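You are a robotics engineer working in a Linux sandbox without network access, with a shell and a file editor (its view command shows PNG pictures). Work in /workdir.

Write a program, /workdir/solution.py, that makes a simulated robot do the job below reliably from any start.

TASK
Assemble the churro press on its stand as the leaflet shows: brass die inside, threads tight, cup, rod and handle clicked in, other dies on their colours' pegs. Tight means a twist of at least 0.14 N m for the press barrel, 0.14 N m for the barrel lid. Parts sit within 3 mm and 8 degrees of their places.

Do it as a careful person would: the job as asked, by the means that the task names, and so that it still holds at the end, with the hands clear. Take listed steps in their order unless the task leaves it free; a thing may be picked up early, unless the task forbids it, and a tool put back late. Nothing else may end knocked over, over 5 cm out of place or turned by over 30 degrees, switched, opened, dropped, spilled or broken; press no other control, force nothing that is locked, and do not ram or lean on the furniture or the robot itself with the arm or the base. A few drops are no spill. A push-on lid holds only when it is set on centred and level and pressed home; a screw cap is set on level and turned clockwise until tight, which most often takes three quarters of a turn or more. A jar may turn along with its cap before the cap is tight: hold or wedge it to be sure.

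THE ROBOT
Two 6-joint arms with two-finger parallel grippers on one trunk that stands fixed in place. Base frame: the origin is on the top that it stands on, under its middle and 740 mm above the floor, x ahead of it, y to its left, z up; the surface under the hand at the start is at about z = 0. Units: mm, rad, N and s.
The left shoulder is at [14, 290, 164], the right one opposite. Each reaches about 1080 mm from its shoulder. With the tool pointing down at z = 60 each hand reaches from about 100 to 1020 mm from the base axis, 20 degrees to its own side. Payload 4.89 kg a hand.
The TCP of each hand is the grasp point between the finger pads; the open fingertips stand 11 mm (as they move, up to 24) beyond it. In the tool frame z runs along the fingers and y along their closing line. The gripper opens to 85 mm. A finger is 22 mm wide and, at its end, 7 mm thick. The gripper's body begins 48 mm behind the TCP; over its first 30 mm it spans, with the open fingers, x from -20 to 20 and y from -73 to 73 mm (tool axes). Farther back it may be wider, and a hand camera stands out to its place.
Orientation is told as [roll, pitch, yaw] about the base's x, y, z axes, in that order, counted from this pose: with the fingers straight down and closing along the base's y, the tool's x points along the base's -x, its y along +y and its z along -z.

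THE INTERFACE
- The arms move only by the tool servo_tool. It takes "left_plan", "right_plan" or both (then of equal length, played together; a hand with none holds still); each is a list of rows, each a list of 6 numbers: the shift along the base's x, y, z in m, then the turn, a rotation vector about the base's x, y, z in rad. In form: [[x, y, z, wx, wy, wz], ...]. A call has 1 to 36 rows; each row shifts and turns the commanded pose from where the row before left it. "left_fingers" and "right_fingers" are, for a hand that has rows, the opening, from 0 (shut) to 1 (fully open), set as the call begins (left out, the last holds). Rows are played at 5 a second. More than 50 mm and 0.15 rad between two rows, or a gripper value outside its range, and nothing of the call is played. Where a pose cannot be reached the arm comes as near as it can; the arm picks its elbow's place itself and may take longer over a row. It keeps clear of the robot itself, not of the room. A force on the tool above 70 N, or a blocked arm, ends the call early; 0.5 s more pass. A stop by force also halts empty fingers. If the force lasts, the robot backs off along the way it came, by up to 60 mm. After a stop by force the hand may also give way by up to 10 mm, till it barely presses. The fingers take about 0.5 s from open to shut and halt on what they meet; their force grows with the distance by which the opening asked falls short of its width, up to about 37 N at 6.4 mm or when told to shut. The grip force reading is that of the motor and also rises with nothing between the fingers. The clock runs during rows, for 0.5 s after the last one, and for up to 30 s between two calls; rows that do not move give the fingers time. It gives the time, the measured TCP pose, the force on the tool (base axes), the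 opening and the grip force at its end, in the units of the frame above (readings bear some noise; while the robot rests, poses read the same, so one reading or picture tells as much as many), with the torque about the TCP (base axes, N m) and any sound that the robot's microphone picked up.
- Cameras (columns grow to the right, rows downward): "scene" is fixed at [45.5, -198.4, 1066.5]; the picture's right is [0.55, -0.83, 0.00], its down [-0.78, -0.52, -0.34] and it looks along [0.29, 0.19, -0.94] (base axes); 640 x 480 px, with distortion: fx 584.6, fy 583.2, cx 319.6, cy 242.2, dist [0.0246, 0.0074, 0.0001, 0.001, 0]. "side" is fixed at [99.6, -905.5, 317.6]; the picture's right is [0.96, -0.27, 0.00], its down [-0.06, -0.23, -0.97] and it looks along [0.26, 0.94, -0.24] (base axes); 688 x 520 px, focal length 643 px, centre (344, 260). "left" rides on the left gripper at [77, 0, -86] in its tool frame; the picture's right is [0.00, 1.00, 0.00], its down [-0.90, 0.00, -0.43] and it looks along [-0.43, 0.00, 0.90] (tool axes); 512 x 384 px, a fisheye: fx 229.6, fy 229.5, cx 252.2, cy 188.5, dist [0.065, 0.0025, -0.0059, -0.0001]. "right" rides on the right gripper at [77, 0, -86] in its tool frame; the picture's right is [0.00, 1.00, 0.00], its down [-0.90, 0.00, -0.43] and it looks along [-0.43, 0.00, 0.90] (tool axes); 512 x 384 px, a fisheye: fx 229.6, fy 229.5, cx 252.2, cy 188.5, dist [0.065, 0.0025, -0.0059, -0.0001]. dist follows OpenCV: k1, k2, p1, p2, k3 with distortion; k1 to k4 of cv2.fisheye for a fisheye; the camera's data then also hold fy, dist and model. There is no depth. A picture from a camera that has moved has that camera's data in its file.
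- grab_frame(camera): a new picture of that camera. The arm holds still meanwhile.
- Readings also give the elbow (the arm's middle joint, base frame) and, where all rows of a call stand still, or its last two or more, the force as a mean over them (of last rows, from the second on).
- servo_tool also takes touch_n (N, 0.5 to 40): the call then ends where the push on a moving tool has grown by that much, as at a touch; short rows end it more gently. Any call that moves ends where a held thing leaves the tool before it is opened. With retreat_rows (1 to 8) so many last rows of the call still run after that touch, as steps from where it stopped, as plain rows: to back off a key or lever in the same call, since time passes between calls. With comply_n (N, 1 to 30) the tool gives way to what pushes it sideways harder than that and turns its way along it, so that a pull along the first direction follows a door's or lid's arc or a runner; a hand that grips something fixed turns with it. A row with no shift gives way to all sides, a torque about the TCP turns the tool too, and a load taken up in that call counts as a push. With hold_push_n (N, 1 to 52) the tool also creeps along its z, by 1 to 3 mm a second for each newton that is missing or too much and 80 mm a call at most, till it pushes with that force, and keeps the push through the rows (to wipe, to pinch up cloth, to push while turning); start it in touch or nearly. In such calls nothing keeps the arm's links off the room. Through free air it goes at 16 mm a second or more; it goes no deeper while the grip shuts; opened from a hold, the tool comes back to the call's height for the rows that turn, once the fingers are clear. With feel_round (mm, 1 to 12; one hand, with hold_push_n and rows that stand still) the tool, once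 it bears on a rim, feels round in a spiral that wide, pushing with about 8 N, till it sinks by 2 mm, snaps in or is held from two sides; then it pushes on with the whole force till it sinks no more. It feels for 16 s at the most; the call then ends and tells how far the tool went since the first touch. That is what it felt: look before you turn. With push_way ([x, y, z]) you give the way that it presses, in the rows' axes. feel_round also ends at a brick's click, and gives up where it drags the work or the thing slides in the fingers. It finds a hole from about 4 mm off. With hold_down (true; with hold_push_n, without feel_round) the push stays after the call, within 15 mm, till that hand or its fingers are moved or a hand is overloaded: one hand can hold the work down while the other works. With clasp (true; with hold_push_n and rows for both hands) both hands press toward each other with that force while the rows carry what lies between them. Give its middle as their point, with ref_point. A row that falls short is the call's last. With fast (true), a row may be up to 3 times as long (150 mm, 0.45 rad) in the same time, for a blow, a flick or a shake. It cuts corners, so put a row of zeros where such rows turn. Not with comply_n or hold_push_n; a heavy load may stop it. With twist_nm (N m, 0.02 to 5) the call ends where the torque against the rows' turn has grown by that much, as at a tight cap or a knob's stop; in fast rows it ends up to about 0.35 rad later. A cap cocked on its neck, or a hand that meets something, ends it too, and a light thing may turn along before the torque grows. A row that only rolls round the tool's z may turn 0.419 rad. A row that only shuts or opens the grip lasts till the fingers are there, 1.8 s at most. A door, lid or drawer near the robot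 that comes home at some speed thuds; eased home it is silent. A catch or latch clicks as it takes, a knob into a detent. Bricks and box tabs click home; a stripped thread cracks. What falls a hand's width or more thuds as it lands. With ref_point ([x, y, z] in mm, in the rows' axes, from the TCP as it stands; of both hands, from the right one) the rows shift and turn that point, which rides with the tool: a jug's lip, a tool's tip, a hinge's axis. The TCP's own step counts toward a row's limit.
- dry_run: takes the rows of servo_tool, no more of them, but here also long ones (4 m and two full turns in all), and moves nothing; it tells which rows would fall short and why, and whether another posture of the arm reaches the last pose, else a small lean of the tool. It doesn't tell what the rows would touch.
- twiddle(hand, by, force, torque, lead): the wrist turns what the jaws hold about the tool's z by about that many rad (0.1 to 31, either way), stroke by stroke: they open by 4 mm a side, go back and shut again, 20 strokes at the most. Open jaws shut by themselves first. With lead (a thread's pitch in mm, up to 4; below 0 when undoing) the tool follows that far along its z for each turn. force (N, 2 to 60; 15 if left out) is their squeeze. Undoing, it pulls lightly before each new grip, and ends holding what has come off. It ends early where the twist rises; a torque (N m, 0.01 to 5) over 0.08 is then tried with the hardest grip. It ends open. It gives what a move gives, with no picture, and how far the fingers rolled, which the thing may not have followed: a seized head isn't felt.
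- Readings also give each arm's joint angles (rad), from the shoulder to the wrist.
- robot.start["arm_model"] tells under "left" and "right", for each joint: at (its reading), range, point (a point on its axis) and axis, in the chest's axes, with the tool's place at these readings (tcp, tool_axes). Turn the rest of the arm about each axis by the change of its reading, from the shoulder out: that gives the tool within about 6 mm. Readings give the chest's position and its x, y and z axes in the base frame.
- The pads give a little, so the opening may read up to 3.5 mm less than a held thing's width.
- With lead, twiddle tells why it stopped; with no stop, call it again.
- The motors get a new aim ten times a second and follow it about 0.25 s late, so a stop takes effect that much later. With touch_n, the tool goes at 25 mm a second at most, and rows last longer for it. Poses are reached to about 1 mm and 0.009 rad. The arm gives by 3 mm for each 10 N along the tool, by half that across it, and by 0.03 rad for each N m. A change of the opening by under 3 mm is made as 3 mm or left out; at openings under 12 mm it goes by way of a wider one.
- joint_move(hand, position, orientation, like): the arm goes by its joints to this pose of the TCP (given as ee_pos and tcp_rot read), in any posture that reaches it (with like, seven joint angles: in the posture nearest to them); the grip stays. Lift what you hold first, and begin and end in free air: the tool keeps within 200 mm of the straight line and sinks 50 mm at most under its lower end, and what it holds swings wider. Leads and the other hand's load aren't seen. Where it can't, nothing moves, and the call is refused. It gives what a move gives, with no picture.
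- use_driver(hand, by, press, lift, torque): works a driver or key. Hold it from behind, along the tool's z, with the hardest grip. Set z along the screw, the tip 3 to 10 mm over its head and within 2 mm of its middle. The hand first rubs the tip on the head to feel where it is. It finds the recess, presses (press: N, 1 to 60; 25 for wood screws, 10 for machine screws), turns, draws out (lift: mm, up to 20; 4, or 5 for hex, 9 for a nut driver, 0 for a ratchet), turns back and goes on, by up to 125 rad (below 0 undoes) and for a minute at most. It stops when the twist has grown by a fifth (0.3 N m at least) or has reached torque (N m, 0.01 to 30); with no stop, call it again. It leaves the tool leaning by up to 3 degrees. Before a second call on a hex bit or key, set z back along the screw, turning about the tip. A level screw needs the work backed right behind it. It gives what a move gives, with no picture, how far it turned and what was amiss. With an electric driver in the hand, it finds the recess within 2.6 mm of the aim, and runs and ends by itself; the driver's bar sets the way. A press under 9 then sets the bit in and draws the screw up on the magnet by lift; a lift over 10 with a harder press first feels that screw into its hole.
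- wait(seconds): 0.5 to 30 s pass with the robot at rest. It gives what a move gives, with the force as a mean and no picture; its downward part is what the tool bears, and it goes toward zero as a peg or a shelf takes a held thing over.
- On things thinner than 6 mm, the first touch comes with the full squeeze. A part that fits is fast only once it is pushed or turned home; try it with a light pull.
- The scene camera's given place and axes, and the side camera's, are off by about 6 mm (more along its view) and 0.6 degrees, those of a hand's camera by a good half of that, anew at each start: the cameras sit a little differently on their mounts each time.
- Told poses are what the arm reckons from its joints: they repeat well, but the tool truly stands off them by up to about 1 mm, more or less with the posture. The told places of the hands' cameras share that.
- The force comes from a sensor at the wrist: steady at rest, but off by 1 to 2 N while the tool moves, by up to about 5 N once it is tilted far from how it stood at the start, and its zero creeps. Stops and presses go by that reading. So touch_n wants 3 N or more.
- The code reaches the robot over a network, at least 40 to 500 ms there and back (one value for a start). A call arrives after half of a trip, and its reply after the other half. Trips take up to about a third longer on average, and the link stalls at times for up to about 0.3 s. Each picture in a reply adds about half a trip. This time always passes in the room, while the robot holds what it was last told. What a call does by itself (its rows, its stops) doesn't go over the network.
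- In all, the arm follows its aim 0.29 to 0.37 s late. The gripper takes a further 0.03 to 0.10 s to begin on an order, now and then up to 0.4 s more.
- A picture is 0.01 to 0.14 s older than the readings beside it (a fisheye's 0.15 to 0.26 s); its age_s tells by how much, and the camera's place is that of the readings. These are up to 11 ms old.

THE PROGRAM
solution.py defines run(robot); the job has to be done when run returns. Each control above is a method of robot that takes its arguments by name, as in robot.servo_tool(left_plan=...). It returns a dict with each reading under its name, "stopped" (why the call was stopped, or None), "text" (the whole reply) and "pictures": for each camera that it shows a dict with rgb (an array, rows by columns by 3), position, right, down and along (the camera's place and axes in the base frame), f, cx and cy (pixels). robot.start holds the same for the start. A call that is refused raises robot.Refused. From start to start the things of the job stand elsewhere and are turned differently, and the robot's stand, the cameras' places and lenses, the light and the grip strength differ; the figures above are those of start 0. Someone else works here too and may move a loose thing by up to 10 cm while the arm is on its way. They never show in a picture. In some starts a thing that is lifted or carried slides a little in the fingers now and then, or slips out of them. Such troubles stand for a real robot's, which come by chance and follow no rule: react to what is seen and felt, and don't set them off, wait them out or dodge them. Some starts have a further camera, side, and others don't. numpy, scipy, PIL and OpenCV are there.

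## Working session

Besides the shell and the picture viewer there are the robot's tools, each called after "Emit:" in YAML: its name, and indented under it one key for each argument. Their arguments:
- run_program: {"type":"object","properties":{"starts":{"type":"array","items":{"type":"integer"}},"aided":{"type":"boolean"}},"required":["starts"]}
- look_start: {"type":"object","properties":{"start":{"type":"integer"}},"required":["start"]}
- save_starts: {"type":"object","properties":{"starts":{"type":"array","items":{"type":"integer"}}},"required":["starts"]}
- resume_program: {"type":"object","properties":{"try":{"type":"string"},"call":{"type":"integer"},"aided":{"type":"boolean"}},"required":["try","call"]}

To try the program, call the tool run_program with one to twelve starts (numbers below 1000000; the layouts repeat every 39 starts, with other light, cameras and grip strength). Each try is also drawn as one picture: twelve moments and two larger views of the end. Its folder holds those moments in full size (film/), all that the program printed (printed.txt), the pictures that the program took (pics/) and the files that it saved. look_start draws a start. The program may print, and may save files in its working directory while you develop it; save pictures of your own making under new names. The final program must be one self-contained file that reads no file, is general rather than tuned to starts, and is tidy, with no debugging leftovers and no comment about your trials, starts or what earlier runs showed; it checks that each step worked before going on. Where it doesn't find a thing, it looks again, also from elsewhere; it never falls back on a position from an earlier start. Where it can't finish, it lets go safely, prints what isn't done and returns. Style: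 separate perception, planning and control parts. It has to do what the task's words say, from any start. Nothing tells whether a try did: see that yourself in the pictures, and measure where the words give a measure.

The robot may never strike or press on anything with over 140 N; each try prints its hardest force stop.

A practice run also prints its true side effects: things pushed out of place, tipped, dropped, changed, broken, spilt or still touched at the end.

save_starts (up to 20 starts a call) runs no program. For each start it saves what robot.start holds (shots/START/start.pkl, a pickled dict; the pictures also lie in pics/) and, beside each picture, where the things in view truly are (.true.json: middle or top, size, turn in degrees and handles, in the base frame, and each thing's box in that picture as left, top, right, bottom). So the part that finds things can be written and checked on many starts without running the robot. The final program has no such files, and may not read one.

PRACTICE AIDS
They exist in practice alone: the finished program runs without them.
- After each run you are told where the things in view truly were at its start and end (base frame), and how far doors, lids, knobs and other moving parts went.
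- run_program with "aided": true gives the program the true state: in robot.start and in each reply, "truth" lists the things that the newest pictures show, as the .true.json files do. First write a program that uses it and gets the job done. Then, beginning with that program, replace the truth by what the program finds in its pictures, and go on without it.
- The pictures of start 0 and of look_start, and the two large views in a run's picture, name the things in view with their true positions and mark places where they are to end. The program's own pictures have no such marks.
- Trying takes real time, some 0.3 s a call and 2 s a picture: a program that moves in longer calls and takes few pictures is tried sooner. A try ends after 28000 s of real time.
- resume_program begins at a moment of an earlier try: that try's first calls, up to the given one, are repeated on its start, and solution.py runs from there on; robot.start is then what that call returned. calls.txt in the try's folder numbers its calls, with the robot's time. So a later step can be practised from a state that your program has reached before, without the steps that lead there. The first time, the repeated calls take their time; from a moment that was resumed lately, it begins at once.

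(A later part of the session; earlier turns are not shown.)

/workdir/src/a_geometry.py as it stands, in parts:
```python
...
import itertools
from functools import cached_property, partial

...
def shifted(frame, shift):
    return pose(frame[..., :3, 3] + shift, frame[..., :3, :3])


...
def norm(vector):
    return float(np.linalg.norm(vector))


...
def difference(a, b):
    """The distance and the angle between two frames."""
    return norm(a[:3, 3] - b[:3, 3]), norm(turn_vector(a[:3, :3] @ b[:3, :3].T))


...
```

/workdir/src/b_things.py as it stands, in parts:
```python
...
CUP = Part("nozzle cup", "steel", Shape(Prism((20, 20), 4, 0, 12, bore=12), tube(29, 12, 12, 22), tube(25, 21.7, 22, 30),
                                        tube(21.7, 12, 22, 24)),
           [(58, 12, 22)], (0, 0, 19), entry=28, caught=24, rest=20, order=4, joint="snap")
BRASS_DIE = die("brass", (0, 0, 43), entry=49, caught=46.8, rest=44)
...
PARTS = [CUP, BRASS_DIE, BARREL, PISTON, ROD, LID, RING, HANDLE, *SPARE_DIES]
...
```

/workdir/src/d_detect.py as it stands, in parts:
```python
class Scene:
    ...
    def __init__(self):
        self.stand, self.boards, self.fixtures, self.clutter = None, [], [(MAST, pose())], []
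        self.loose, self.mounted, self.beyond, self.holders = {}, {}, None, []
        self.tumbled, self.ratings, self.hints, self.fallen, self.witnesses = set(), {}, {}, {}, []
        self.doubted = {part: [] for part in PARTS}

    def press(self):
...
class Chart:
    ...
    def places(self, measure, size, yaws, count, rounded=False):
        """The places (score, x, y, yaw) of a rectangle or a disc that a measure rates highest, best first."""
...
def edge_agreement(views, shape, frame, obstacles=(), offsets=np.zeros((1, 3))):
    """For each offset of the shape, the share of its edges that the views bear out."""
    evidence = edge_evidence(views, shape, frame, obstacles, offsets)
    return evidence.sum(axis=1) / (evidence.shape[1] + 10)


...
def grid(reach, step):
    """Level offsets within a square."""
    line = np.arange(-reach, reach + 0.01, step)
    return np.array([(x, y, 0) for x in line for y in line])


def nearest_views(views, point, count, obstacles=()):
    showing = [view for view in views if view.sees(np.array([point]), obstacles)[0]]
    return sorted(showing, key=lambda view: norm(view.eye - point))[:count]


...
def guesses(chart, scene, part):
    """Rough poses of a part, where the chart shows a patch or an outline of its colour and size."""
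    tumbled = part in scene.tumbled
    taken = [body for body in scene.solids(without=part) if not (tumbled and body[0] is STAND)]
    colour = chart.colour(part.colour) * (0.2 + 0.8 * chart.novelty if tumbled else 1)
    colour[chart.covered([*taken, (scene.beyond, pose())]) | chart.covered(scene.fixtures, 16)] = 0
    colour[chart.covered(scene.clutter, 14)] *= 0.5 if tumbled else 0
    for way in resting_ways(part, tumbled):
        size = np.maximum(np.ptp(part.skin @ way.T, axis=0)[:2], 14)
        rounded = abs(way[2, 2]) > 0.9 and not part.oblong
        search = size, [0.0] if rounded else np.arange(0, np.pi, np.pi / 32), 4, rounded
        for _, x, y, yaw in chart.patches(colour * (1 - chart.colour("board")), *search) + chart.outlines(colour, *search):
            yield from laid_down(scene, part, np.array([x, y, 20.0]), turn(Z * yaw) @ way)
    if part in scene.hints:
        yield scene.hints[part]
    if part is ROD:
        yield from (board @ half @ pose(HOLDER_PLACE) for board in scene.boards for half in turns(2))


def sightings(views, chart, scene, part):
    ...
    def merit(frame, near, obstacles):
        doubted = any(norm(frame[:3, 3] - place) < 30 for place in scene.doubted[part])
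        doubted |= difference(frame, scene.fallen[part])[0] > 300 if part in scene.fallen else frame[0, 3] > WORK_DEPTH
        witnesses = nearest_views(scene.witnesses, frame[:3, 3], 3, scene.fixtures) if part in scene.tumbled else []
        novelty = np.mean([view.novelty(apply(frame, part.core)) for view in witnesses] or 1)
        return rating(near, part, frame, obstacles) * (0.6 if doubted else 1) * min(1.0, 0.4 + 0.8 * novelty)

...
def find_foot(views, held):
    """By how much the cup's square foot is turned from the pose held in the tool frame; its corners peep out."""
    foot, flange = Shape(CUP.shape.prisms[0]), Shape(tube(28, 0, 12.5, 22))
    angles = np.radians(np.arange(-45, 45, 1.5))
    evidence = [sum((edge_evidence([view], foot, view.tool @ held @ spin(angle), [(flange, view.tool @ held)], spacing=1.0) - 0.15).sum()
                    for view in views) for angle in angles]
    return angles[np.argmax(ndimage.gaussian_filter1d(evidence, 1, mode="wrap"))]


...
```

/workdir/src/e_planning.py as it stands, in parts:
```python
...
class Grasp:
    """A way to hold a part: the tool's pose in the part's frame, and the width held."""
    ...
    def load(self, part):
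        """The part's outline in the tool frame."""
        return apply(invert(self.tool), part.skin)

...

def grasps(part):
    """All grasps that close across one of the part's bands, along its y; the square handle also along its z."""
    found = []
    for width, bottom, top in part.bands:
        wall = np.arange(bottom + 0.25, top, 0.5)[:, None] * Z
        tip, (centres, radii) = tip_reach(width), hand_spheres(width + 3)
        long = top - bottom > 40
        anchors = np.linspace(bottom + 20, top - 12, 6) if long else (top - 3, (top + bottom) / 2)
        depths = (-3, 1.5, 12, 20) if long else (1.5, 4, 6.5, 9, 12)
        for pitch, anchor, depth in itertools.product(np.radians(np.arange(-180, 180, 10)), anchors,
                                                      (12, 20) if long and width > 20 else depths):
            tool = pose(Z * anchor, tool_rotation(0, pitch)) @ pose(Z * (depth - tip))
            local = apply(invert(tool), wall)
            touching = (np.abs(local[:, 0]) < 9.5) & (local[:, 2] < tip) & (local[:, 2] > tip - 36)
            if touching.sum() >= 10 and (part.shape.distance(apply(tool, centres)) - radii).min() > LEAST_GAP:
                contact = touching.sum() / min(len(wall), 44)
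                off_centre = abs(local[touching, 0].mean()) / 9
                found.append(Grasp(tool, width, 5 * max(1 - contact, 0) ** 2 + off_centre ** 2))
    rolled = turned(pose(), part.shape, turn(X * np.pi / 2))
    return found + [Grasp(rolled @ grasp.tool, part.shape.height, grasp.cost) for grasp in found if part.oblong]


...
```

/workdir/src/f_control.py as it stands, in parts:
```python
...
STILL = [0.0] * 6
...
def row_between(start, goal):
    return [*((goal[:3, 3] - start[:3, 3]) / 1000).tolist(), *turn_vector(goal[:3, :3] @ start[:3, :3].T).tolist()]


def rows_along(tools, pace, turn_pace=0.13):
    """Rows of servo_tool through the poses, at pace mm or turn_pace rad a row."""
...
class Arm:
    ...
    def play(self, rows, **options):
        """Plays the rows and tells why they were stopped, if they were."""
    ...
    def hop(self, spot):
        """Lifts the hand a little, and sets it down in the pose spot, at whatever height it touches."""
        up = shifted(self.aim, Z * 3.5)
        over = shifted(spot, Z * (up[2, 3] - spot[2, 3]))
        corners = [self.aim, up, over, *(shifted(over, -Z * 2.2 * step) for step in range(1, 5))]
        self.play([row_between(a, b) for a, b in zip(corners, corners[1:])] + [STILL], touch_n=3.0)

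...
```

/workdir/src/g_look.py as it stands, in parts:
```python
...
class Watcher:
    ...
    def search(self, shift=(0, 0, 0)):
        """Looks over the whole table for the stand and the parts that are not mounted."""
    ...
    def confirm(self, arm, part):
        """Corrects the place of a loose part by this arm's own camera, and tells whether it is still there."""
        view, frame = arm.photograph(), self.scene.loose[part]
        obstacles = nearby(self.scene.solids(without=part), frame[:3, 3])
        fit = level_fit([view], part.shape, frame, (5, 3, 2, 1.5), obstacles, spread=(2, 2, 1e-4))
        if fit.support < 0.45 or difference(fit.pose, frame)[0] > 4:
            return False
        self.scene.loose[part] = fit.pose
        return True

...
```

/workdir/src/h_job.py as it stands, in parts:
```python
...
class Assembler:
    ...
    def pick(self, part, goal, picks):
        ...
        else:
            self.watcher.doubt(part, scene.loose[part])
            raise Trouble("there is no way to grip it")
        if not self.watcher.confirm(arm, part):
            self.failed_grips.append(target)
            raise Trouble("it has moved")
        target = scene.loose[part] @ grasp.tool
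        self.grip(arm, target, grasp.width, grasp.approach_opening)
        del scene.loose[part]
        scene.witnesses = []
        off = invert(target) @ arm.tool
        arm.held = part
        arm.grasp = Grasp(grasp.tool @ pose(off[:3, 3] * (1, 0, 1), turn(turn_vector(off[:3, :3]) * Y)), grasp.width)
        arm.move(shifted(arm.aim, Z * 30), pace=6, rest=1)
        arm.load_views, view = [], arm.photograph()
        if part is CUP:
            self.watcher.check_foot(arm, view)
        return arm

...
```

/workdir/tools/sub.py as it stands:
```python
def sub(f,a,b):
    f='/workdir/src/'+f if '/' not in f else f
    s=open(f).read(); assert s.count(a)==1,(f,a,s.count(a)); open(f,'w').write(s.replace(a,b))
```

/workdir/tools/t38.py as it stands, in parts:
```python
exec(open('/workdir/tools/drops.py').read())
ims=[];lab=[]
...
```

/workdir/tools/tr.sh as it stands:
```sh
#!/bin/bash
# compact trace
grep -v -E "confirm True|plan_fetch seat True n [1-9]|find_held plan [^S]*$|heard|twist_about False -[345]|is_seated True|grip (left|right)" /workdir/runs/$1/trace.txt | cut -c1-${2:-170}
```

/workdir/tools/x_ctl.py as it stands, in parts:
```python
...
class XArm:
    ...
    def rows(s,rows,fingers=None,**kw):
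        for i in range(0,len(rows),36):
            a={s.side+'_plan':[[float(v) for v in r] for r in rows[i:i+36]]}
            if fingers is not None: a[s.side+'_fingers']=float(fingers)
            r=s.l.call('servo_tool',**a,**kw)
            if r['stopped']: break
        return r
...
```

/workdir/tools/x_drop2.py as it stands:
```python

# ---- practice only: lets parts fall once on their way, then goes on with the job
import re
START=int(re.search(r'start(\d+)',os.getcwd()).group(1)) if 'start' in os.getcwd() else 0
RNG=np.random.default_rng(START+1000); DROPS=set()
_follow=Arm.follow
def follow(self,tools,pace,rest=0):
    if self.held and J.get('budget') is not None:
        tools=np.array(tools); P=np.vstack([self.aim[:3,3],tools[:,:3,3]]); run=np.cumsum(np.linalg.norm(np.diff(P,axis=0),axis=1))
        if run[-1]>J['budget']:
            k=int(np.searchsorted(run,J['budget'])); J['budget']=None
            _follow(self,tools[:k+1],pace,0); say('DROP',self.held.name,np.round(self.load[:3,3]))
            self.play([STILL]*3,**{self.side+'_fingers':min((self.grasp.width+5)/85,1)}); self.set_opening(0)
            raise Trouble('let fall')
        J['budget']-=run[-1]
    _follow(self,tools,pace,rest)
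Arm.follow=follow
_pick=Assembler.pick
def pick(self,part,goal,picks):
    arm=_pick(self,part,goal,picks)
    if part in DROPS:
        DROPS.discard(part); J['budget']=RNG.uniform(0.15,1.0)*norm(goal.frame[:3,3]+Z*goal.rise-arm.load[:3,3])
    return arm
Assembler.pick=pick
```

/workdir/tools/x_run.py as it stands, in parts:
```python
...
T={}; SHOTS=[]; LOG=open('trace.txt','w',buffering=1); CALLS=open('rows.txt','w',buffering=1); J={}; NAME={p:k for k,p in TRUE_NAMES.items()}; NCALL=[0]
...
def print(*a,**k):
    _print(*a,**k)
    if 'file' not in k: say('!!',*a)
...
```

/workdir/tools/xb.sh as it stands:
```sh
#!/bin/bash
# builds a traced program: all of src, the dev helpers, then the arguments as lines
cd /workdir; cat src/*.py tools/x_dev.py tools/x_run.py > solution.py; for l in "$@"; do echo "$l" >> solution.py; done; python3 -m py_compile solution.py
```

View /workdir/view/r1.png

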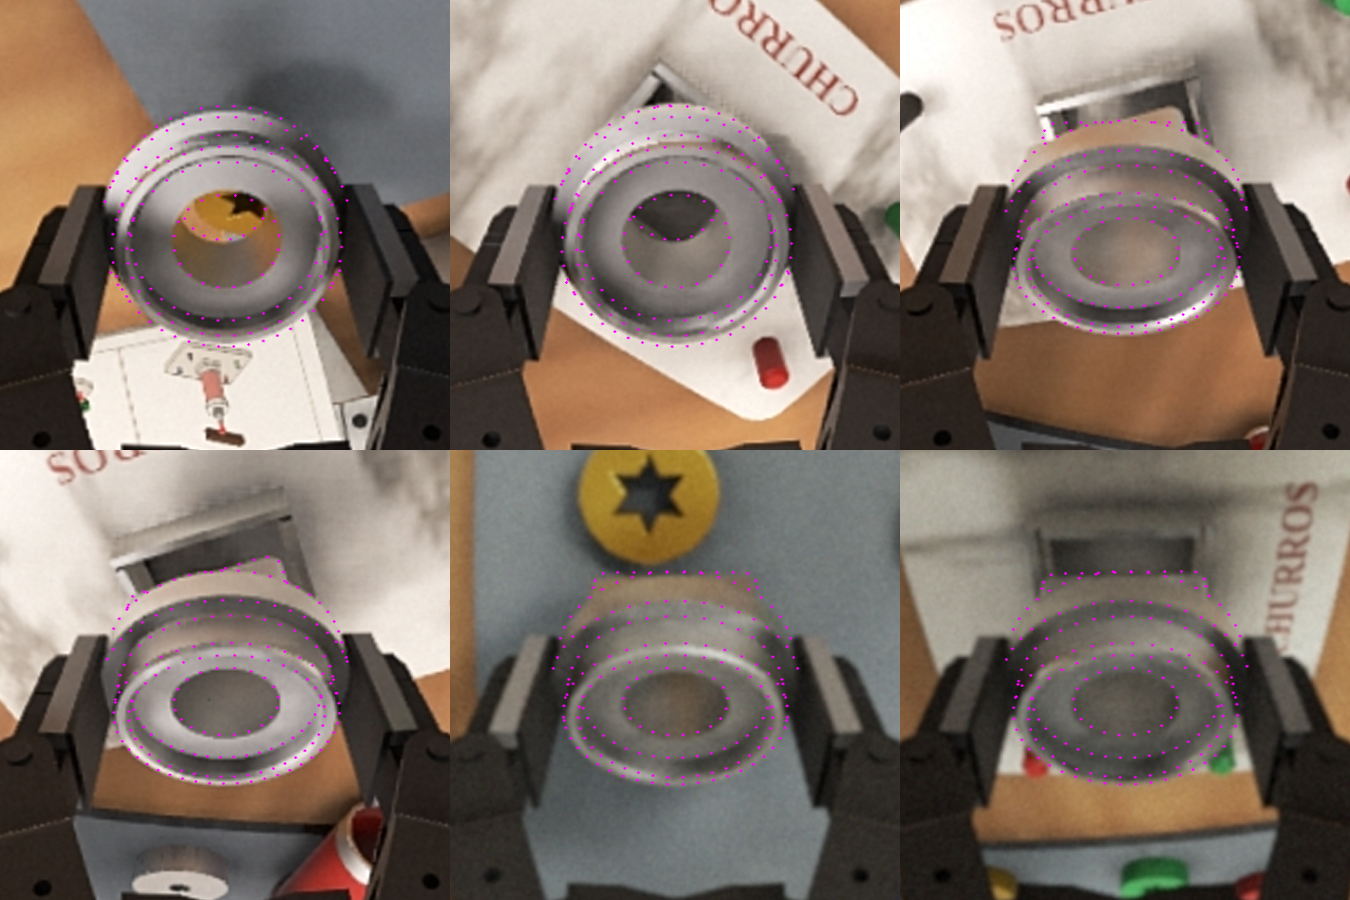

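```bash
cd /workdir; cat > /tmp/e.py <<'E'
import sys; sys.path.insert(0,'/workdir/tools')
from sub import sub
sub('d_detect.py',"""    return angles[np.argmax(ndimage.gaussian_filter1d(evidence, 1, mode="wrap"))]""",
"""    return angles[np.argmax(ndimage.gaussian_filter1d(evidence, 1, mode="wrap") - 4 * np.abs(angles))]""")
sub('e_planning.py',"""                found.append(Grasp(tool, width, 5 * max(1 - contact, 0) ** 2 + off_centre ** 2))""",
"""                hides_foot = part is CUP and 0.05 < pitch < 1.5
                found.append(Grasp(tool, width, 5 * max(1 - contact, 0) ** 2 + off_centre ** 2 + 3 * hides_foot))""")
sub('e_planning.py',"def grasps(part):","@cache\ndef grasps(part):")
sub('a_geometry.py',"from functools import cached_property, partial","from functools import cache, cached_property, partial")
sub('g_look.py',"""        if fit.support < 0.45 or difference(fit.pose, frame)[0] > 4:
            return False
""","""        offsets = grid(24, 1.5)
        agreement, aside = edge_agreement([view], part.shape, fit.pose, obstacles, offsets), np.hypot(*offsets.T[:2]) > 3.1
        if fit.support < 0.3 or difference(fit.pose, frame)[0] > 4 or agreement[~aside].max() < 0.9 * agreement[aside].max():
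            return False
""")
sub('f_control.py',"""        corners = [self.aim, up, over, *(shifted(over, -Z * 2.2 * step) for step in range(1, 5))]
        self.play([row_between(a, b) for a, b in zip(corners, corners[1:])] + [STILL], touch_n=3.0)""",
"""        rows = [row_between(self.aim, up), *rows_along(np.stack([up, over]), 15), *[[0.0, 0.0, -0.0022, 0.0, 0.0, 0.0]] * 4]
        self.play(rows + [STILL], touch_n=3.0)""")
sub('h_job.py',"""        del scene.loose[part]
        scene.witnesses = []
""","""        scene.take(part)
""")
sub('d_detect.py',"""        self.tumbled, self.ratings, self.hints, self.fallen, self.witnesses = set(), {}, {}, {}, []
        self.doubted = {part: [] for part in PARTS}
""","""        self.tumbled, self.ratings, self.hints, self.fallen, self.origins, self.witnesses = set(), {}, {}, {}, {}, []
        self.doubted = {part: [] for part in PARTS}

    def take(self, part):
        \"\"\"Takes note that a loose part is in a hand now.\"\"\"
        self.origins.setdefault(part, self.loose.pop(part))
        self.fallen.pop(part, None)
        self.doubted[part], self.witnesses = [], []
""")
sub('d_detect.py',"""    if part in scene.hints:
        yield scene.hints[part]
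""","""    yield from (places[part] for places in (scene.hints, scene.origins) if part in places)
""")
sub('d_detect.py',"""        witnesses = nearest_views(scene.witnesses, frame[:3, 3], 3, scene.fixtures) if part in scene.tumbled else []
""","""        strayed = part in scene.tumbled and not (part in scene.origins and difference(frame, scene.origins[part])[0] < 20)
        witnesses = nearest_views(scene.witnesses, frame[:3, 3], 3, scene.fixtures) if strayed else []
""")
E
python3 /tmp/e.py
for d in runs/02[2356]_*; do sed -n '/===== nozzle/,/===== brass/p' $d/trace.txt | grep -E "foot [0-9]" | tail -1 | grep -o "foot.*"; done | sort | uniq -c | tr '\n' ' '; echo
cat > /tmp/sl.py <<'E'
import glob,re,pickle,numpy as np
for d in sorted(glob.glob('/workdir/runs/0[12][2569]_*')):
    try: R=open(d+'/rows.txt').read().split('\n'); S=pickle.load(open(d+'/state_cup.pkl','rb')); tr=open(d+'/trace.txt').read().split('\n')
    except Exception: continue
    for l in R:
        if 'left the tool' in l:
            n=int(l.split()[0]); P=eval(re.search(r'\[[-\d., ]+\] \[[-\d., e]+\] F',l).group(0).split('] [')[0]+']')
            part=[t for t in tr if '=====' in t and int(t.split()[0])<n][-1].split('=====')[1].split('cpu')[0]
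            w=l.split(' w ')[1].split()[0]
            if '_fingers' in l: continue
            print(d[-11:],part,n,'dist to stand',round(np.linalg.norm(np.array(P[:2])-S['stand'][:2,3])),'z',P[2],'w',w)
E
python3 /tmp/sl.py
```

```text
      1 foot 18.8        1 foot 18.9        1 foot 19.6        2 foot 20.0        3 foot 20.1        6 foot 20.2        2 foot 20.3        4 foot 20.4        2 foot 20.5        1 foot 20.8        1 foot 21.0  
022_start16  black die  509 dist to stand 154 z 225.6 w 0.0
022_start25  barrel lid  388 dist to stand 2 z 178.9 w 37.2
022_start25  buffer ring  447 dist to stand 1 z 190.9 w 40.0
022_start25  buffer ring  476 dist to stand 1 z 189.0 w 40.0
022_start25  buffer ring  502 dist to stand 2 z 179.6 w 34.0
022_start25  buffer ring  528 dist to stand 3 z 179.0 w 36.0
/022_start8  black die  534 dist to stand 438 z 232.7 w 17.9
/022_start9  brass die  135 dist to stand 274 z 166.4 w 2.5
/022_start9  piston rod  300 dist to stand 100 z 290.8 w 0.0
/022_start9  blue die  906 dist to stand 352 z 122.4 w 0.0
025_start11  green die  523 dist to stand 285 z 121.4 w 9.7
025_start15  blue die  505 dist to stand 291 z 121.4 w 0.0
025_start19  cross handle  433 dist to stand 417 z 158.0 w 0.0
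025_start19  red die  642 dist to stand 200 z 108.2 w 0.0
025_start21  press barrel  163 dist to stand 232 z 116.0 w 0.0
026_start22  nozzle cup  164 dist to stand 1 z 83.7 w 16.0
026_start23  nozzle cup  167 dist to stand 1 z 84.5 w 15.9
026_start23  piston rod  400 dist to stand 211 z 272.7 w 0.0
026_start26  black die  924 dist to stand 334 z 64.8 w 7.7sed: can't read runs/023_start25/trace.txt: No such file or directory
```

```bash
cd /workdir; sed -i 's/entry=28, caught=24, rest=20/entry=28, caught=22.3, rest=20/' src/b_things.py; sed -i 's/RNG.uniform(0.15,1.0)/RNG.uniform(0.55,1.15)/' tools/x_drop2.py
tools/xb.sh "STOP='cross handle'"; cat tools/x_drop2.py >> solution.py; echo 'DROPS.update((CUP,BRASS_DIE,BARREL,PISTON,ROD,LID,RING,HANDLE))' >> solution.py; python3 -m py_compile solution.py
```

```text
(no output)
```

Emit:
run_program:
  starts: [27,28,9,5]
  aided: true

```text
start 27: the program ran to its end; ended at 2298 s after 1022 calls; force stops 0; side effects: none; picture: runs/027_start27/film.png
truly, at the start (base frame, mm): marble stand middle [287.0, 88.0, 19.0], turned 164.0 degrees; red churro die middle [176.0, 304.0, 15.0], turned -134.0 degrees; green churro die middle [265.0, 277.0, 15.0], turned 147.0 degrees; blue churro die middle [223.0, 380.0, 15.0], turned 78.0 degrees; black churro die middle [272.0, 479.0, 15.0], turned 63.0 degrees; brass churro die middle [381.0, 259.0, 13.0], turned 160.0 degrees; piston middle [347.0, -361.0, 21.0], turned -33.0 degrees; buffer ring middle [332.0, -293.0, 16.0], turned 11.0 degrees; nozzle cup middle [408.0, 401.0, 23.0], turned -92.0 degrees; press barrel middle [434.0, -210.0, 35.0], turned 86.0 degrees; piston rod middle [401.0, -358.0, 76.0], turned -94.0 degrees; barrel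 lid middle [472.0, -304.0, 14.0], turned -78.0 degrees; cross handle middle [205.0, -166.0, 19.0], turned -120.0 degrees; churro press leaflet middle [615.0, 32.0, 133.0], turned -85.0 degrees; churro press board middle [312.0, -276.0, 10.0], turned -94.0 degrees; yellow t-shirt middle [618.0, 502.0, 36.0], its own corners (two of the hem, then the upper outer ends) [[539.0, 497.0, 5.0], [611.0, 506.0, 5.0], [667.0, 403.0, 5.0], [563.0, 578.0, 5.0]], the middle of its top edge [701.0, 480.0, 9.0], 21% lying open
truly, at the end (base frame, mm): marble stand middle [286.0, 87.0, 19.0], turned 164.0 degrees; red churro die middle [176.0, 304.0, 15.0], turned -134.0 degrees; green churro die middle [265.0, 277.0, 15.0], turned 147.0 degrees; blue churro die middle [223.0, 380.0, 15.0], turned 78.0 degrees; black churro die middle [272.0, 479.0, 15.0], turned 63.0 degrees; brass churro die middle [286.0, 87.0, 50.0], turned 146.0 degrees; piston middle [286.0, 88.0, 70.0], turned 21.0 degrees; buffer ring middle [332.0, -293.0, 16.0], turned 11.0 degrees; nozzle cup middle [286.0, 87.0, 34.0], turned 163.0 degrees; press barrel middle [286.0, 87.0, 94.0], turned -2.0 degrees; piston rod middle [286.0, 88.0, 140.0], turned -41.0 degrees; barrel lid middle [472.0, -304.0, 14.0], turned -78.0 degrees; cross handle middle [205.0, -166.0, 19.0], turned -120.0 degrees; yellow t-shirt middle [618.0, 502.0, 36.0], its own corners (two of the hem, then the upper outer ends) [[539.0, 497.0, 5.0], [611.0, 506.0, 5.0], [667.0, 403.0, 5.0], [563.0, 578.0, 5.0]], the middle of its top edge [701.0, 480.0, 9.0], 21% lying open; washing basin middle [615.0, 492.0, 30.0], turned -90.0 degrees; churro press board middle [308.0, 385.0, 4.0], turned -92.0 degrees
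nozzle cup: let fall
brass die: let fall
press barrel: let fall
piston: let fall
piston rod: let fall
piston rod: it is not to be seen
piston rod: it is not to be seen
piston rod: it is not to be seen
piston rod: it is not to be seen
Not done: piston rod, barrel lid, buffer ring, cross handle, black die, blue die, green die, red die

start 28: the program ran to its end; ended at 2160 s after 778 calls; force stops 0; side effects: cp barrel is still touched; picture: runs/027_start28/film.png
truly, at the start (base frame, mm): marble stand middle [291.0, -48.0, 19.0], turned 126.0 degrees; red churro die middle [223.0, 259.0, 15.0], turned 77.0 degrees; green churro die middle [323.0, 270.0, 15.0], turned 71.0 degrees; blue churro die middle [277.0, 412.0, 15.0], turned -60.0 degrees; black churro die middle [355.0, 344.0, 15.0], turned -87.0 degrees; brass churro die middle [448.0, 233.0, 15.0], turned 147.0 degrees; piston middle [378.0, -444.0, 18.0], turned -7.0 degrees; buffer ring middle [489.0, -189.0, 13.0], turned -179.0 degrees; nozzle cup middle [454.0, 360.0, 23.0], turned -87.0 degrees; press barrel middle [465.0, -250.0, 63.0], turned -90.0 degrees; piston rod middle [470.0, -390.0, 76.0], turned -90.0 degrees; barrel lid middle [370.0, -250.0, 17.0], turned -90.0 degrees; cross handle middle [288.0, -360.0, 19.0], turned -127.0 degrees; churro press leaflet middle [653.0, -44.0, 133.0], turned -87.0 degrees; churro press board middle [375.0, -315.0, 10.0], turned -90.0 degrees
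truly, at the end (base frame, mm): marble stand middle [291.0, -48.0, 19.0], turned 126.0 degrees; red churro die middle [223.0, 259.0, 15.0], turned 77.0 degrees; green churro die middle [323.0, 270.0, 15.0], turned 71.0 degrees; blue churro die middle [277.0, 412.0, 15.0], turned -60.0 degrees; black churro die middle [355.0, 344.0, 15.0], turned -87.0 degrees; brass churro die middle [292.0, -47.0, 50.0], turned 111.0 degrees; piston middle [378.0, -444.0, 18.0], turned -7.0 degrees; buffer ring middle [489.0, -189.0, 13.0], turned -179.0 degrees; nozzle cup middle [291.0, -48.0, 34.0], turned -144.0 degrees; press barrel middle [64.0, -38.0, 27.0], turned 158.0 degrees; piston rod middle [470.0, -390.0, 76.0], turned -90.0 degrees; barrel lid middle [370.0, -250.0, 17.0], turned -90.0 degrees; cross handle middle [288.0, -360.0, 19.0], turned -127.0 degrees; yellow t-shirt middle [658.0, 435.0, 36.0], its own corners (two of the hem, then the upper outer ends) [[579.0, 430.0, 5.0], [651.0, 439.0, 5.0], [707.0, 336.0, 5.0], [603.0, 511.0, 5.0]], the middle of its top edge [742.0, 413.0, 9.0], 20% lying open; churro press board middle [355.0, 334.0, 4.0], turned -87.0 degrees; churro press board middle [375.0, -315.0, 10.0], turned -90.0 degrees
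nozzle cup: let fall
brass die: let fall
press barrel: let fall
press barrel: it is not to be seen
press barrel: it is not to be seen
press barrel: it is not to be seen
press barrel: it is not to be seen
Not done: press barrel, piston, piston rod, barrel lid, buffer ring, cross handle, black die, blue die, green die, red die

start 9: the program ran to its end; ended at 2099 s after 1055 calls; force stops 0; side effects: none; picture: runs/027_start9/film.png
truly, at the start (base frame, mm): marble stand middle [315.0, 42.0, 19.0], turned 176.0 degrees; red churro die middle [223.0, 255.0, 15.0], turned -40.0 degrees; green churro die middle [322.0, 272.0, 15.0], turned -120.0 degrees; blue churro die middle [262.0, 391.0, 15.0], turned 78.0 degrees; black churro die middle [357.0, 353.0, 15.0], turned -90.0 degrees; brass churro die middle [514.0, 223.0, 11.0], turned 11.0 degrees; piston middle [483.0, -217.0, 21.0], turned 31.0 degrees; buffer ring middle [530.0, -269.0, 16.0], turned -142.0 degrees; nozzle cup middle [457.0, 363.0, 23.0], turned -90.0 degrees; press barrel middle [442.0, -444.0, 33.0], turned -139.0 degrees; piston rod middle [502.0, -391.0, 76.0], turned -80.0 degrees; barrel lid middle [389.0, -218.0, 17.0], turned -177.0 degrees; cross handle middle [313.0, -292.0, 19.0], turned 103.0 degrees; churro press leaflet middle [672.0, 7.0, 133.0], turned -91.0 degrees; churro press board middle [396.0, -332.0, 10.0], turned -80.0 degrees; churro press board middle [357.0, 343.0, 4.0], turned -90.0 degrees
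truly, at the end (base frame, mm): marble stand middle [314.0, 41.0, 19.0], turned 176.0 degrees; red churro die middle [223.0, 255.0, 15.0], turned -40.0 degrees; green churro die middle [322.0, 272.0, 15.0], turned -120.0 degrees; blue churro die middle [262.0, 391.0, 15.0], turned 78.0 degrees; black churro die middle [357.0, 353.0, 15.0], turned -90.0 degrees; brass churro die middle [314.0, 41.0, 50.0], turned -17.0 degrees; piston middle [315.0, 42.0, 70.0], turned 103.0 degrees; buffer ring middle [315.0, 41.0, 164.0], turned 63.0 degrees; nozzle cup middle [314.0, 41.0, 34.0], turned -96.0 degrees; press barrel middle [314.0, 41.0, 94.0], turned -138.0 degrees; piston rod middle [315.0, 42.0, 139.0], turned 92.0 degrees; barrel lid middle [314.0, 41.0, 148.0], turned -146.0 degrees; cross handle middle [315.0, 42.0, 207.0], turned 176.0 degrees; churro press board middle [396.0, -332.0, 10.0], turned -80.0 degrees; churro press board middle [357.0, 343.0, 4.0], turned -90.0 degrees; yellow t-shirt middle [673.0, 420.0, 36.0], its own corners (two of the hem, then the upper outer ends) [[594.0, 415.0, 5.0], [666.0, 424.0, 5.0], [723.0, 321.0, 5.0], [618.0, 496.0, 5.0]], the middle of its top edge [757.0, 398.0, 9.0], 21% lying open
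nozzle cup: let fall
nozzle cup: it does not go onto its seat
nozzle cup: it has to be gripped in another way
brass die: let fall
press barrel: let fall
piston: the right arm was stopped: stopped in row 9 (right hand): the held thing left the tool; the commanded pose is now the measured one
piston rod: let fall
barrel lid: let fall
buffer ring: let fall
cross handle: let fall
stop for today
Not done: black die, blue die, green die, red die, a click that came undone

start 5: the program ran to its end; ended at 1694 s after 805 calls; force stops 0; side effects: none; picture: runs/027_start5/film.png
truly, at the start (base frame, mm): marble stand middle [314.0, -82.0, 19.0], turned 111.0 degrees; red churro die middle [149.0, 132.0, 7.0], turned -115.0 degrees; green churro die middle [360.0, 129.0, 15.0], turned -180.0 degrees; blue churro die middle [318.0, 289.0, 15.0], turned -179.0 degrees; black churro die middle [375.0, 245.0, 15.0], turned -90.0 degrees; brass churro die middle [436.0, 148.0, 15.0], turned 17.0 degrees; piston middle [455.0, -427.0, 21.0], turned 155.0 degrees; buffer ring middle [417.0, -528.0, 16.0], turned 65.0 degrees; nozzle cup middle [475.0, 255.0, 23.0], turned -90.0 degrees; press barrel middle [513.0, -328.0, 33.0], turned 145.0 degrees; piston rod middle [473.0, -488.0, 76.0], turned -89.0 degrees; barrel lid middle [358.0, -299.0, 17.0], turned -48.0 degrees; cross handle middle [281.0, -442.0, 19.0], turned -100.0 degrees; churro press board middle [377.0, -415.0, 10.0], turned -89.0 degrees; churro press leaflet middle [678.0, -56.0, 133.0], turned -88.0 degrees; churro press board middle [375.0, 235.0, 4.0], turned -90.0 degrees
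truly, at the end (base frame, mm): marble stand middle [314.0, -82.0, 19.0], turned 111.0 degrees; red churro die middle [149.0, 132.0, 7.0], turned -115.0 degrees; green churro die middle [360.0, 129.0, 15.0], turned -180.0 degrees; blue churro die middle [318.0, 289.0, 15.0], turned -179.0 degrees; black churro die middle [375.0, 245.0, 15.0], turned -90.0 degrees; brass churro die middle [316.0, -75.0, 55.0], turned -9.0 degrees; piston middle [455.0, -427.0, 21.0], turned 155.0 degrees; buffer ring middle [417.0, -528.0, 16.0], turned 65.0 degrees; nozzle cup middle [314.0, -82.0, 34.0], turned -69.0 degrees; press barrel middle [513.0, -328.0, 33.0], turned 145.0 degrees; piston rod middle [473.0, -488.0, 76.0], turned -89.0 degrees; barrel lid middle [358.0, -299.0, 17.0], turned -48.0 degrees; cross handle middle [281.0, -442.0, 19.0], turned -100.0 degrees; churro press board middle [377.0, -415.0, 10.0], turned -89.0 degrees; yellow t-shirt middle [658.0, 335.0, 36.0], its own corners (two of the hem, then the upper outer ends) [[579.0, 330.0, 5.0], [651.0, 339.0, 5.0], [707.0, 236.0, 5.0], [603.0, 411.0, 5.0]], the middle of its top edge [742.0, 313.0, 9.0], 20% lying open; washing basin middle [655.0, 325.0, 30.0], turned -90.0 degrees
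nozzle cup: let fall
brass die: let fall
brass die: it is not to be seen
brass die: it is not to be seen
brass die: it is not to be seen
brass die: it is not to be seen
brass die: it is not to be seen
Not done: brass die, press barrel, piston, piston rod, barrel lid, buffer ring, cross handle, black die, blue die, green die, red die
```

```bash
cd /workdir; F='search |check_press|   route|hop \[|twist_about|tighten|nestle'; for s in 27 28 5; do echo "#### $s"; tools/tr.sh 027_start$s 165 | grep -v -E "$F" | grep -E -B0 "DROP|truly|!!|locate|inspect|doubt|plan_fetch" | tail -24 | head -16; done; echo "#### 9";  cat runs/027_start9/trace.txt | grep -v -E 'check_press|   route|hop \[|tighten|confirm True|find_held plan [^S]*$|twist_about False -[345]|grip (left|right)' | grep -v "search " | cut -c1-165
```

```text
#### 27
 730   1522 doubt piston rod 
 730   1522 inspect False  [24s]
 772   1631 doubt piston rod 
 772   1631 inspect False  [20s]
 772   1631    truly [286.0, 88.0, 140.0] yaw -41.0 tilt 0
 772   1631 !! piston rod: it is not to be seen
 811   1732 doubt piston rod 
 811   1732 inspect False  [22s]
 853   1841 doubt piston rod 
 853   1841 inspect False  [25s]
 895   1949 doubt piston rod 
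 895   1949 inspect False  [24s]
 895   1949    truly [286.0, 88.0, 140.0] yaw -41.0 tilt 0
 895   1949 !! piston rod: it is not to be seen
 934   2054 doubt piston rod 
 934   2054 inspect False  [18s]
#### 28
 457   1120 inspect False  [41s]
 498   1247 doubt press barrel 
 498   1247 inspect False  [45s]
 538   1372 doubt press barrel 
 538   1372 inspect False  [47s]
 538   1372    truly [64.0, -38.0, 27.0] yaw 159.0 tilt 93
 538   1372 !! press barrel: it is not to be seen
 576   1493 doubt press barrel 
 576   1493 inspect False  [49s]
 617   1622 doubt press barrel 
 617   1622 inspect False  [44s]
 657   1749 doubt press barrel 
 657   1749 inspect False  [50s]
 657   1749    truly [64.0, -38.0, 27.0] yaw 158.0 tilt 93
 657   1749 !! press barrel: it is not to be seen
 695   1869 doubt press barrel 
#### 5
 518   1070 doubt brass die 
 518   1070 inspect False  [10s]
 559   1153 doubt brass die 
 559   1153 inspect False  [12s]
 559   1153    truly [316.0, -75.0, 55.0] yaw -9.0 tilt 21
 559   1153 !! brass die: it is not to be seen
 598   1237 doubt brass die 
 598   1237 inspect False  [6s]
 639   1326 doubt brass die 
 639   1326 inspect False  [6s]
 680   1409 doubt brass die 
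 680   1409 inspect False  [8s]
 680   1409    truly [316.0, -75.0, 55.0] yaw -9.0 tilt 21
 680   1409 !! brass die: it is not to be seen
 719   1491 doubt brass die 
 719   1491 inspect False  [10s]
#### 9
  58    101 survey d[-0.2 -0.4] yaw 0.1 boards 2 fix 3 | cup 0.60 0.6/0.0/t0 | brass 0.42 0.6/0.0/t-1 | barrel 0.60 0.8/-0.9/t1 | piston 0.54 0.6/0.0/t0 | rod 0.39 0
  58    101 ===== nozzle cup cpu 56
  64    136 locate nozzle cup 0.61 at [456. 363.   8.] d[-0.7 -0.1  0. ] tilt 0.0/0 yaw 0.3 
  64    136 plan_fetch seat True n 178 left w 58 lean 0/0 tcp [ 0.  0. 32.] 
  75    154 check_foot d[-0.   0.4 -0.2] tilt 0.3/0 yaw 0.4 
  78    159 DROP nozzle cup [389. 211.  85.]
  80    162 !! nozzle cup: let fall
 122    248 locate nozzle cup 0.70 at [394. 134.  30.] d[  4.9 -76.7 -84. ] tilt 180.0/0 yaw 7.6 [57s]
 122    248    truly [389.0, 211.0, 99.0] yaw -135.0 tilt 0
 122    248 plan_fetch seat False n 2 right w 58 lean 60/116 tcp [  6.7 -11.6   9.3] [5s]
 137    295 check_foot d[-0.3 -0.3 -0. ] tilt 179.9/180 yaw -0.5 
 142    304 check_foot d[0.4 0.4 0.4] tilt 90.0/90 yaw 0.2 
 144    307 hover True lean 30 true off [ -75. -182.   13.] tilt 90 
 146    311 touch True right F[-0.5 -0.7  2.6] tw 0.02 w 57.2 foot 28.9 
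 151    319 put_down done 
 162    339 locate nozzle cup 0.37 at [ 225. -140.   29.] d[-0.2 -0.3 -0.2] tilt 89.9/90 yaw -0.6 [33s]
 162    339    truly [240.0, -140.0, 29.0] yaw 91.0 tilt 90
 162    339 plan_fetch seat True n 26 right w 58 lean 43/50 tcp [  3.1 -11.5  28.9] 
 173    387 check_foot d[0.2 0.6 0. ] tilt 89.8/90 yaw -0.8 
 178    396 find_held plan d[ 0.3 -0.1  0.3] tilt 0.1/0 yaw -0.5 SLID [-0.6  0.   4.4] rot 0.2 fit d[-0.2  3.6 -2. ] tilt 0.1/0 yaw -0.5 
 178    396 check_foot d[-0.2  3.6 -2. ] tilt 0.1/0 yaw 1.0 
 180    400 hover True lean 51 true off [ 0. -4. 18.] tilt 1 
 182    403 touch True right F[-0.7 -0.9  1.1] tw -0.08 w 57.2 foot 28.4 
 183    406 nestle [316.8  26.3] right F[-0.9 -1.3  8.2] tw -0.08 w 56.9 foot 28.2 
 185    410 nestle [317.3  28.2] right F[-0.3  0.3  6.5] tw -0.03 w 56.9 foot 27.8 
 187    415 nestle [317.5  23.7] right F[-0.1 -0.4  5.7] tw -0.04 w 56.9 foot 28.1 
 189    419 nestle [317.8  27. ] right F[-1.5 -1.2  7.2] tw -0.10 w 56.9 foot 27.9 
 191    424 nestle [315.7  26.4] right F[0.4 0.2 6.7] tw -0.06 w 56.9 foot 27.6 
 193    428 nestle [317.3  25.9] right F[-0.2  0.4  6.3] tw 0.00 w 56.9 foot 27.8 
 194    430 twist_about True -0.20 roll 1.06 z 58.2 right F[ 0.  -0.4  1.2] tw -0.01 w 56.9 foot 27.4 
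 195    433 nestle [315.   25.8] right F[-0.7 -1.   6.5] tw 0.09 w 56.9 foot 27.4 
 196    436 twist_about True 0.40 roll 1.29 z 57.7 right F[ 0.4 -0.5  0. ] tw -0.01 w 56.9 foot 26.9 
 197    438 nestle [317.8  26.5] right F[-0.3  0.5  2.9] tw -0.08 w 56.9 foot 26.5 
 198    440 twist_about True 0.55 roll 1.32 z 57.2 right F[ 1.1 -2.2  0.6] tw -0.01 w 56.9 foot 26.4 
 199    442 nestle [318.5  26.6] right F[-0.3 -2.6  6.4] tw -0.04 w 56.9 foot 26.2 
 200    445 twist_about True -1.50 roll 1.09 z 56.1 right F[ 0.  -1.1  1.5] tw -0.04 w 56.9 foot 25.3 
 201    448 nestle [316.1  26.8] right F[-1.8 -1.2  6.7] tw -0.02 w 56.9 foot 24.8 
 203    452 nestle [316.6  26.6] right F[ 0.1 -0.1  6.4] tw -0.06 w 56.9 foot 24.8 
 205    456 nestle [315.6  24.7] right F[ 0.5 -0.2  6.5] tw -0.01 w 56.9 foot 26.0 
 209    466 nestle [316.1  30.3] right F[ 0.2 -0.8  5.5] tw 0.07 w 56.9 foot 23.4 
 211    470 nestle [316.   28.5] right F[0.1 0.5 6.9] tw -0.07 w 56.9 foot 23.8 
 212    472 !! nozzle cup: it does not go onto its seat
 216    475 find_held plan d[ 0.1  3.4 -2.2] tilt 0.1/16 yaw 0.2 SLID [ 0.8  0.  -4.6] rot 15.9 fit d[ 0.7 -0.6  0.2] tilt 16.0/16 yaw 0.6 
 216    475 hover False lean 50 true off [-1. -4. 23.] tilt 16 
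 216    475 hover False lean 50 true off [-1. -4. 23.] tilt 16 
 216    475 hover False lean 50 true off [-1. -4. 23.] tilt 16 
 216    475 hover False lean 50 true off [-1. -4. 23.] tilt 16 
 216    475 hover False lean 50 true off [-1. -4. 23.] tilt 16 
 216    475 hover False lean 50 true off [-1. -4. 23.] tilt 16 
 221    484 find_held plan d[ 0.1 -0.1  0.9] tilt 90.3/90 yaw 0.3 SLID [-5.7 -0.   5.3] rot 5.9 fit d[ 3.1 -0.4 -6.3] tilt 84.4/90 yaw -1.0 
 226    490 hover True lean 30 true off [ -78. -182.   20.] tilt 96 
 228    494 touch True right F[-0.4 -0.7  1.6] tw -0.03 w 56.9 foot 21.8 
 232    500 put_down done 
 232    500 !! nozzle cup: it has to be gripped in another way
 242    518 missed ['nozzle cup'] 
 242    518 inspect False 0.65 d[ 0.1 -0.3  0. ] tilt 0.0/0 yaw 0.7 [14s]
 251    545 locate nozzle cup 0.67 at [ 195. -145.    0.] d[ 0.  -0.3  0. ] tilt 0.0/0 yaw 1.0 [30s]
 251    545    truly [195.0, -145.0, 15.0] yaw 180.0 tilt 0
 251    545 plan_fetch seat True n 342 right w 58 lean 0/0 tcp [ 0.  0. 32.] 
 262    577 check_foot d[ 0.5  0.9 -0.2] tilt 0.2/0 yaw 1.0 
 267    584 check_foot d[-0.5  0.8  0.3] tilt 0.4/0 yaw -0.7 
 269    588 hover True lean 0 true off [ 0.  0. 16.] tilt 1 
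 271    591 touch True right F[0.3 0.7 1.2] tw 0.00 w 57.6 foot 20.7 
 283    607 touch True right F[0.2 1.2 0.4] tw 0.00 w 15.5 
 295    624    heard snap
 295    624 push_home 1 right F[-4.  -5.6 32.5] tw -0.06 w 16.6 
 296    626 press True nozzle cup true off [0. 0. 0.] tilt 0 
 296    626 ===== brass die cpu 200
 308    645 locate brass die 0.46 at [513. 223.   4.] d[ 0.5 -0.2 -0.4] tilt 8.9/13 
 308    645 plan_fetch seat True n 12 left w 40.3 lean 9/0 tcp [ 0.   0.  29.6] 
 324    674 DROP brass die [393. 114.  96.]
 326    678 !! brass die: let fall
 368    751 locate brass die 0.58 at [387. 194.   0.] d[ 0.1 -0.1  0. ] tilt 0.0/0 [26s]
 368    751    truly [387.0, 194.0, 7.0] yaw 10.0 tilt 0
 368    751 plan_fetch seat True n 35 left w 40.3 lean 0/0 tcp [ 0.   0.  29.6] 
 386    778 hover True lean 0 true off [-1. -1. 13.] tilt 0 
 388    782 touch True left F[-0.5  0.4  1.4] tw -0.01 w 40.3 foot 43.0 
 393    788 is_seated True true off [ 0. -1.  0.] tilt 0 
 393    788 ===== press barrel cpu 231
 404    805 locate press barrel 0.67 at [ 462. -495.   28.] d[ 0.1 -0.2 -0.8] tilt 86.0/85 
 404    805 plan_fetch seat True n 31 right w 50.4 lean 46/40 tcp [-5.8  0.  80.1] [7s]
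 419    839 DROP press barrel [ 385. -156.   95.]
 420    840 MOVED piston [483.0, -217.0, 21.0] [508.0, -215.0, 21.0]
 421    842 MOVED piston [508.0, -215.0, 21.0] [513.0, -216.0, 21.0]
 421    842 !! press barrel: let fall
 460    923 locate press barrel 0.63 at [ 471. -138.   29.] d[ 0.2  0.3 -0.5] tilt 86.7/86 [50s]
 460    923    truly [471.0, -193.0, 33.0] yaw -180.0 tilt 86
 460    923 plan_fetch seat True n 15 right w 50.4 lean 47/40 tcp [ 2.9  5.  55.3] [5s]
 475    970 find_held plan d[-1.7  1.1  3.5] tilt 0.1/3 SLID [0.5 0.  4.3] rot 4.2 fit d[ 0.3 -0.3 -0.1] tilt 4.1/3 
 480    976 hover True lean 45 true off [-1.  1. 25.] tilt 1 
 482    980 touch True right F[-0.1 -0.6  1.2] tw 0.02 w 49.3 foot 45.6 
 498   1008    heard pop
 502   1020    heard snap
 515   1064 twist_about True -5.40 roll 1.05 z 145.8 left F[-0.1  0.1  0.5] tw -0.17 w 49.7 
 539   1098 screw true off [0. 1. 0.] tilt 0 
 539   1098 ===== piston cpu 301
 549   1114 locate piston 0.67 at [ 513. -216.    8.] d[0.4 0.3 0. ] tilt 0.0/0 
 549   1114 plan_fetch seat True n 356 right w 19 lean 0/0 tcp [ 0.   0.  40.4] 
 563   1134    heard thud
 563   1134 !! piston: the right arm was stopped: stopped in row 9 (right hand): the held thing left the tool; the commanded pose is now the measured one
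 605   1215 locate piston 0.67 at [355. -60.   0.] d[0.4 0.5 0. ] tilt 0.0/0 [32s]
 605   1215    truly [355.0, -60.0, 13.0] yaw 88.0 tilt 0
 605   1215 plan_fetch seat True n 302 right w 19 lean 0/0 tcp [ 0.   0.  40.4] 
 622   1248 hover True lean 0 true off [  0.   1. 101.] tilt 0 
 624   1252 touch False right F[ 0.2 -0.2  1.4] tw 0.00 w 18.0 foot 135.5 
 625   1254    heard thud
 628   1258 ===== piston rod cpu 338
 635   1271 locate piston rod 0.42 at [ 502. -391.    8.] d[-0.1  0.2 -0.5] tilt 0.0/0 
 635   1271 plan_fetch seat True n 528 right w 12 lean 0/0 tcp [  0.    0.  125.5] [3s]
 649   1296 DROP piston rod [322.  23. 203.]
 650   1297    heard thud
 651   1299 !! piston rod: let fall
 696   1388 locate piston rod 0.49 at [242. 214.   7.] d[-0.7 -0.  -1.1] tilt 82.0/81 [49s]
 696   1388    truly [278.0, 157.0, 17.0] yaw -164.0 tilt 81
 696   1388 plan_fetch seat True n 22 left w 12 lean 32/60 tcp [-14.1 -14.1  94.1] [10s]
 714   1443 hover True lean 60 true off [-1.   0.  84.5] tilt 0 
 716   1452 touch True left F[-0.3  0.2  1.4] tw 0.08 w 11.9 foot 72.4 
 721   1459    heard snap
 721   1459 push_home 2 left F[-1.6  1.6 17.2] tw 0.03 w 11.9 foot 71.2 
 727   1468 ===== barrel lid cpu 403
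 736   1483 locate barrel lid 0.75 at [ 389. -219.    8.] d[-0.2 -0.3 -0.5] tilt 0.0/0 
 736   1483 plan_fetch seat True n 362 right w 59 lean 0/0 tcp [ 0.   0.  21.3] 
 750   1506 DROP barrel lid [328. -14. 226.]
 751   1508    heard thud
 752   1510 !! barrel lid: let fall
 795   1592 locate barrel lid 0.63 at [328. -19.  18.] d[ 0.1  0.7 -1.5] tilt 0.0/0 [38s]
 795   1592    truly [328.0, -20.0, 28.0] yaw -157.0 tilt 0
 795   1592 plan_fetch seat True n 48 right w 59 lean 20/20 tcp [ 5.2 -0.  22.8] [4s]
 813   1633 hover True lean 20 true off [ 1.   1.  75.5] tilt 0 
 815   1641 touch True right F[-1.4  0.5  1.7] tw 0.01 w 58.7 foot 144.1 
 831   1676    heard pop
 847   1723 twist_about True -5.40 roll 1.03 z 161.5 left F[-0.5 -1.1  0.3] tw -0.27 w 58.7 
 867   1751 screw true off [0.  0.  0.5] tilt 0 
 867   1751 ===== buffer ring cpu 451
 878   1768 locate buffer ring 0.59 at [ 530. -269.    8.] d[ 0.2 -0.2  0. ] tilt 0.0/0 
 878   1768 plan_fetch seat True n 580 right w 25.6 lean 0/0 tcp [ 0.  0. 28.] 
 892   1791 DROP buffer ring [369. -38. 197.]
 893   1793    heard thud
 894   1794 !! buffer ring: let fall
 933   1859 locate buffer ring 0.61 at [ 437. -185.    0.] d[0.5 0.  0. ] tilt 0.0/0 [16s]
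 933   1859    truly [437.0, -185.0, 8.0] yaw 33.0 tilt 0
 933   1859 plan_fetch seat True n 156 right w 25.6 lean 0/0 tcp [ 0.  0. 28.] 
 950   1888 hover True lean 0 true off [ 0.  0. 56.] tilt 0 
 952   1895 touch True right F[ 0.6 -0.6  0.2] tw 0.01 w 25.2 foot 156.1 
 957   1902 is_seated True true off [1. 0. 0.] tilt 0 
 957   1902 ===== cross handle cpu 475
 965   1914 locate cross handle 0.63 at [ 313. -292.    8.] d[0.5 0.2 0. ] tilt 0.0/0 yaw -0.3 
 965   1914 plan_fetch seat True n 44 right w 24 lean 0/0 tcp [ 0.   0.  26.1] 
 979   1936 DROP cross handle [314. -46. 217.]
 980   1938    heard thud
 981   1940 !! cross handle: let fall
1021   2021 locate cross handle 0.45 at [300. -84.   0.] d[0.5 0.2 0. ] tilt 0.0/0 yaw -0.5 [71s]
1021   2021    truly [299.0, -84.0, 11.0] yaw -133.0 tilt 0
1021   2021 plan_fetch seat True n 33 right w 24 lean 0/0 tcp [ 0.   0.  26.1] 
1039   2073 hover True lean 0 true off [ 1.  1. 17.] tilt 0 
1041   2077 touch True right F[-0.1 -1.4  0.2] tw 0.03 w 24.1 foot 197.4 
1047   2085    heard snap
1047   2085 push_home 2 right F[-0.7 -0.7 13.9] tw 0.02 w 24.1 foot 196.0 
1053   2094 !! stop for today
1055   2098 !! Not done: black die, blue die, green die, red die, a click that came undone
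```

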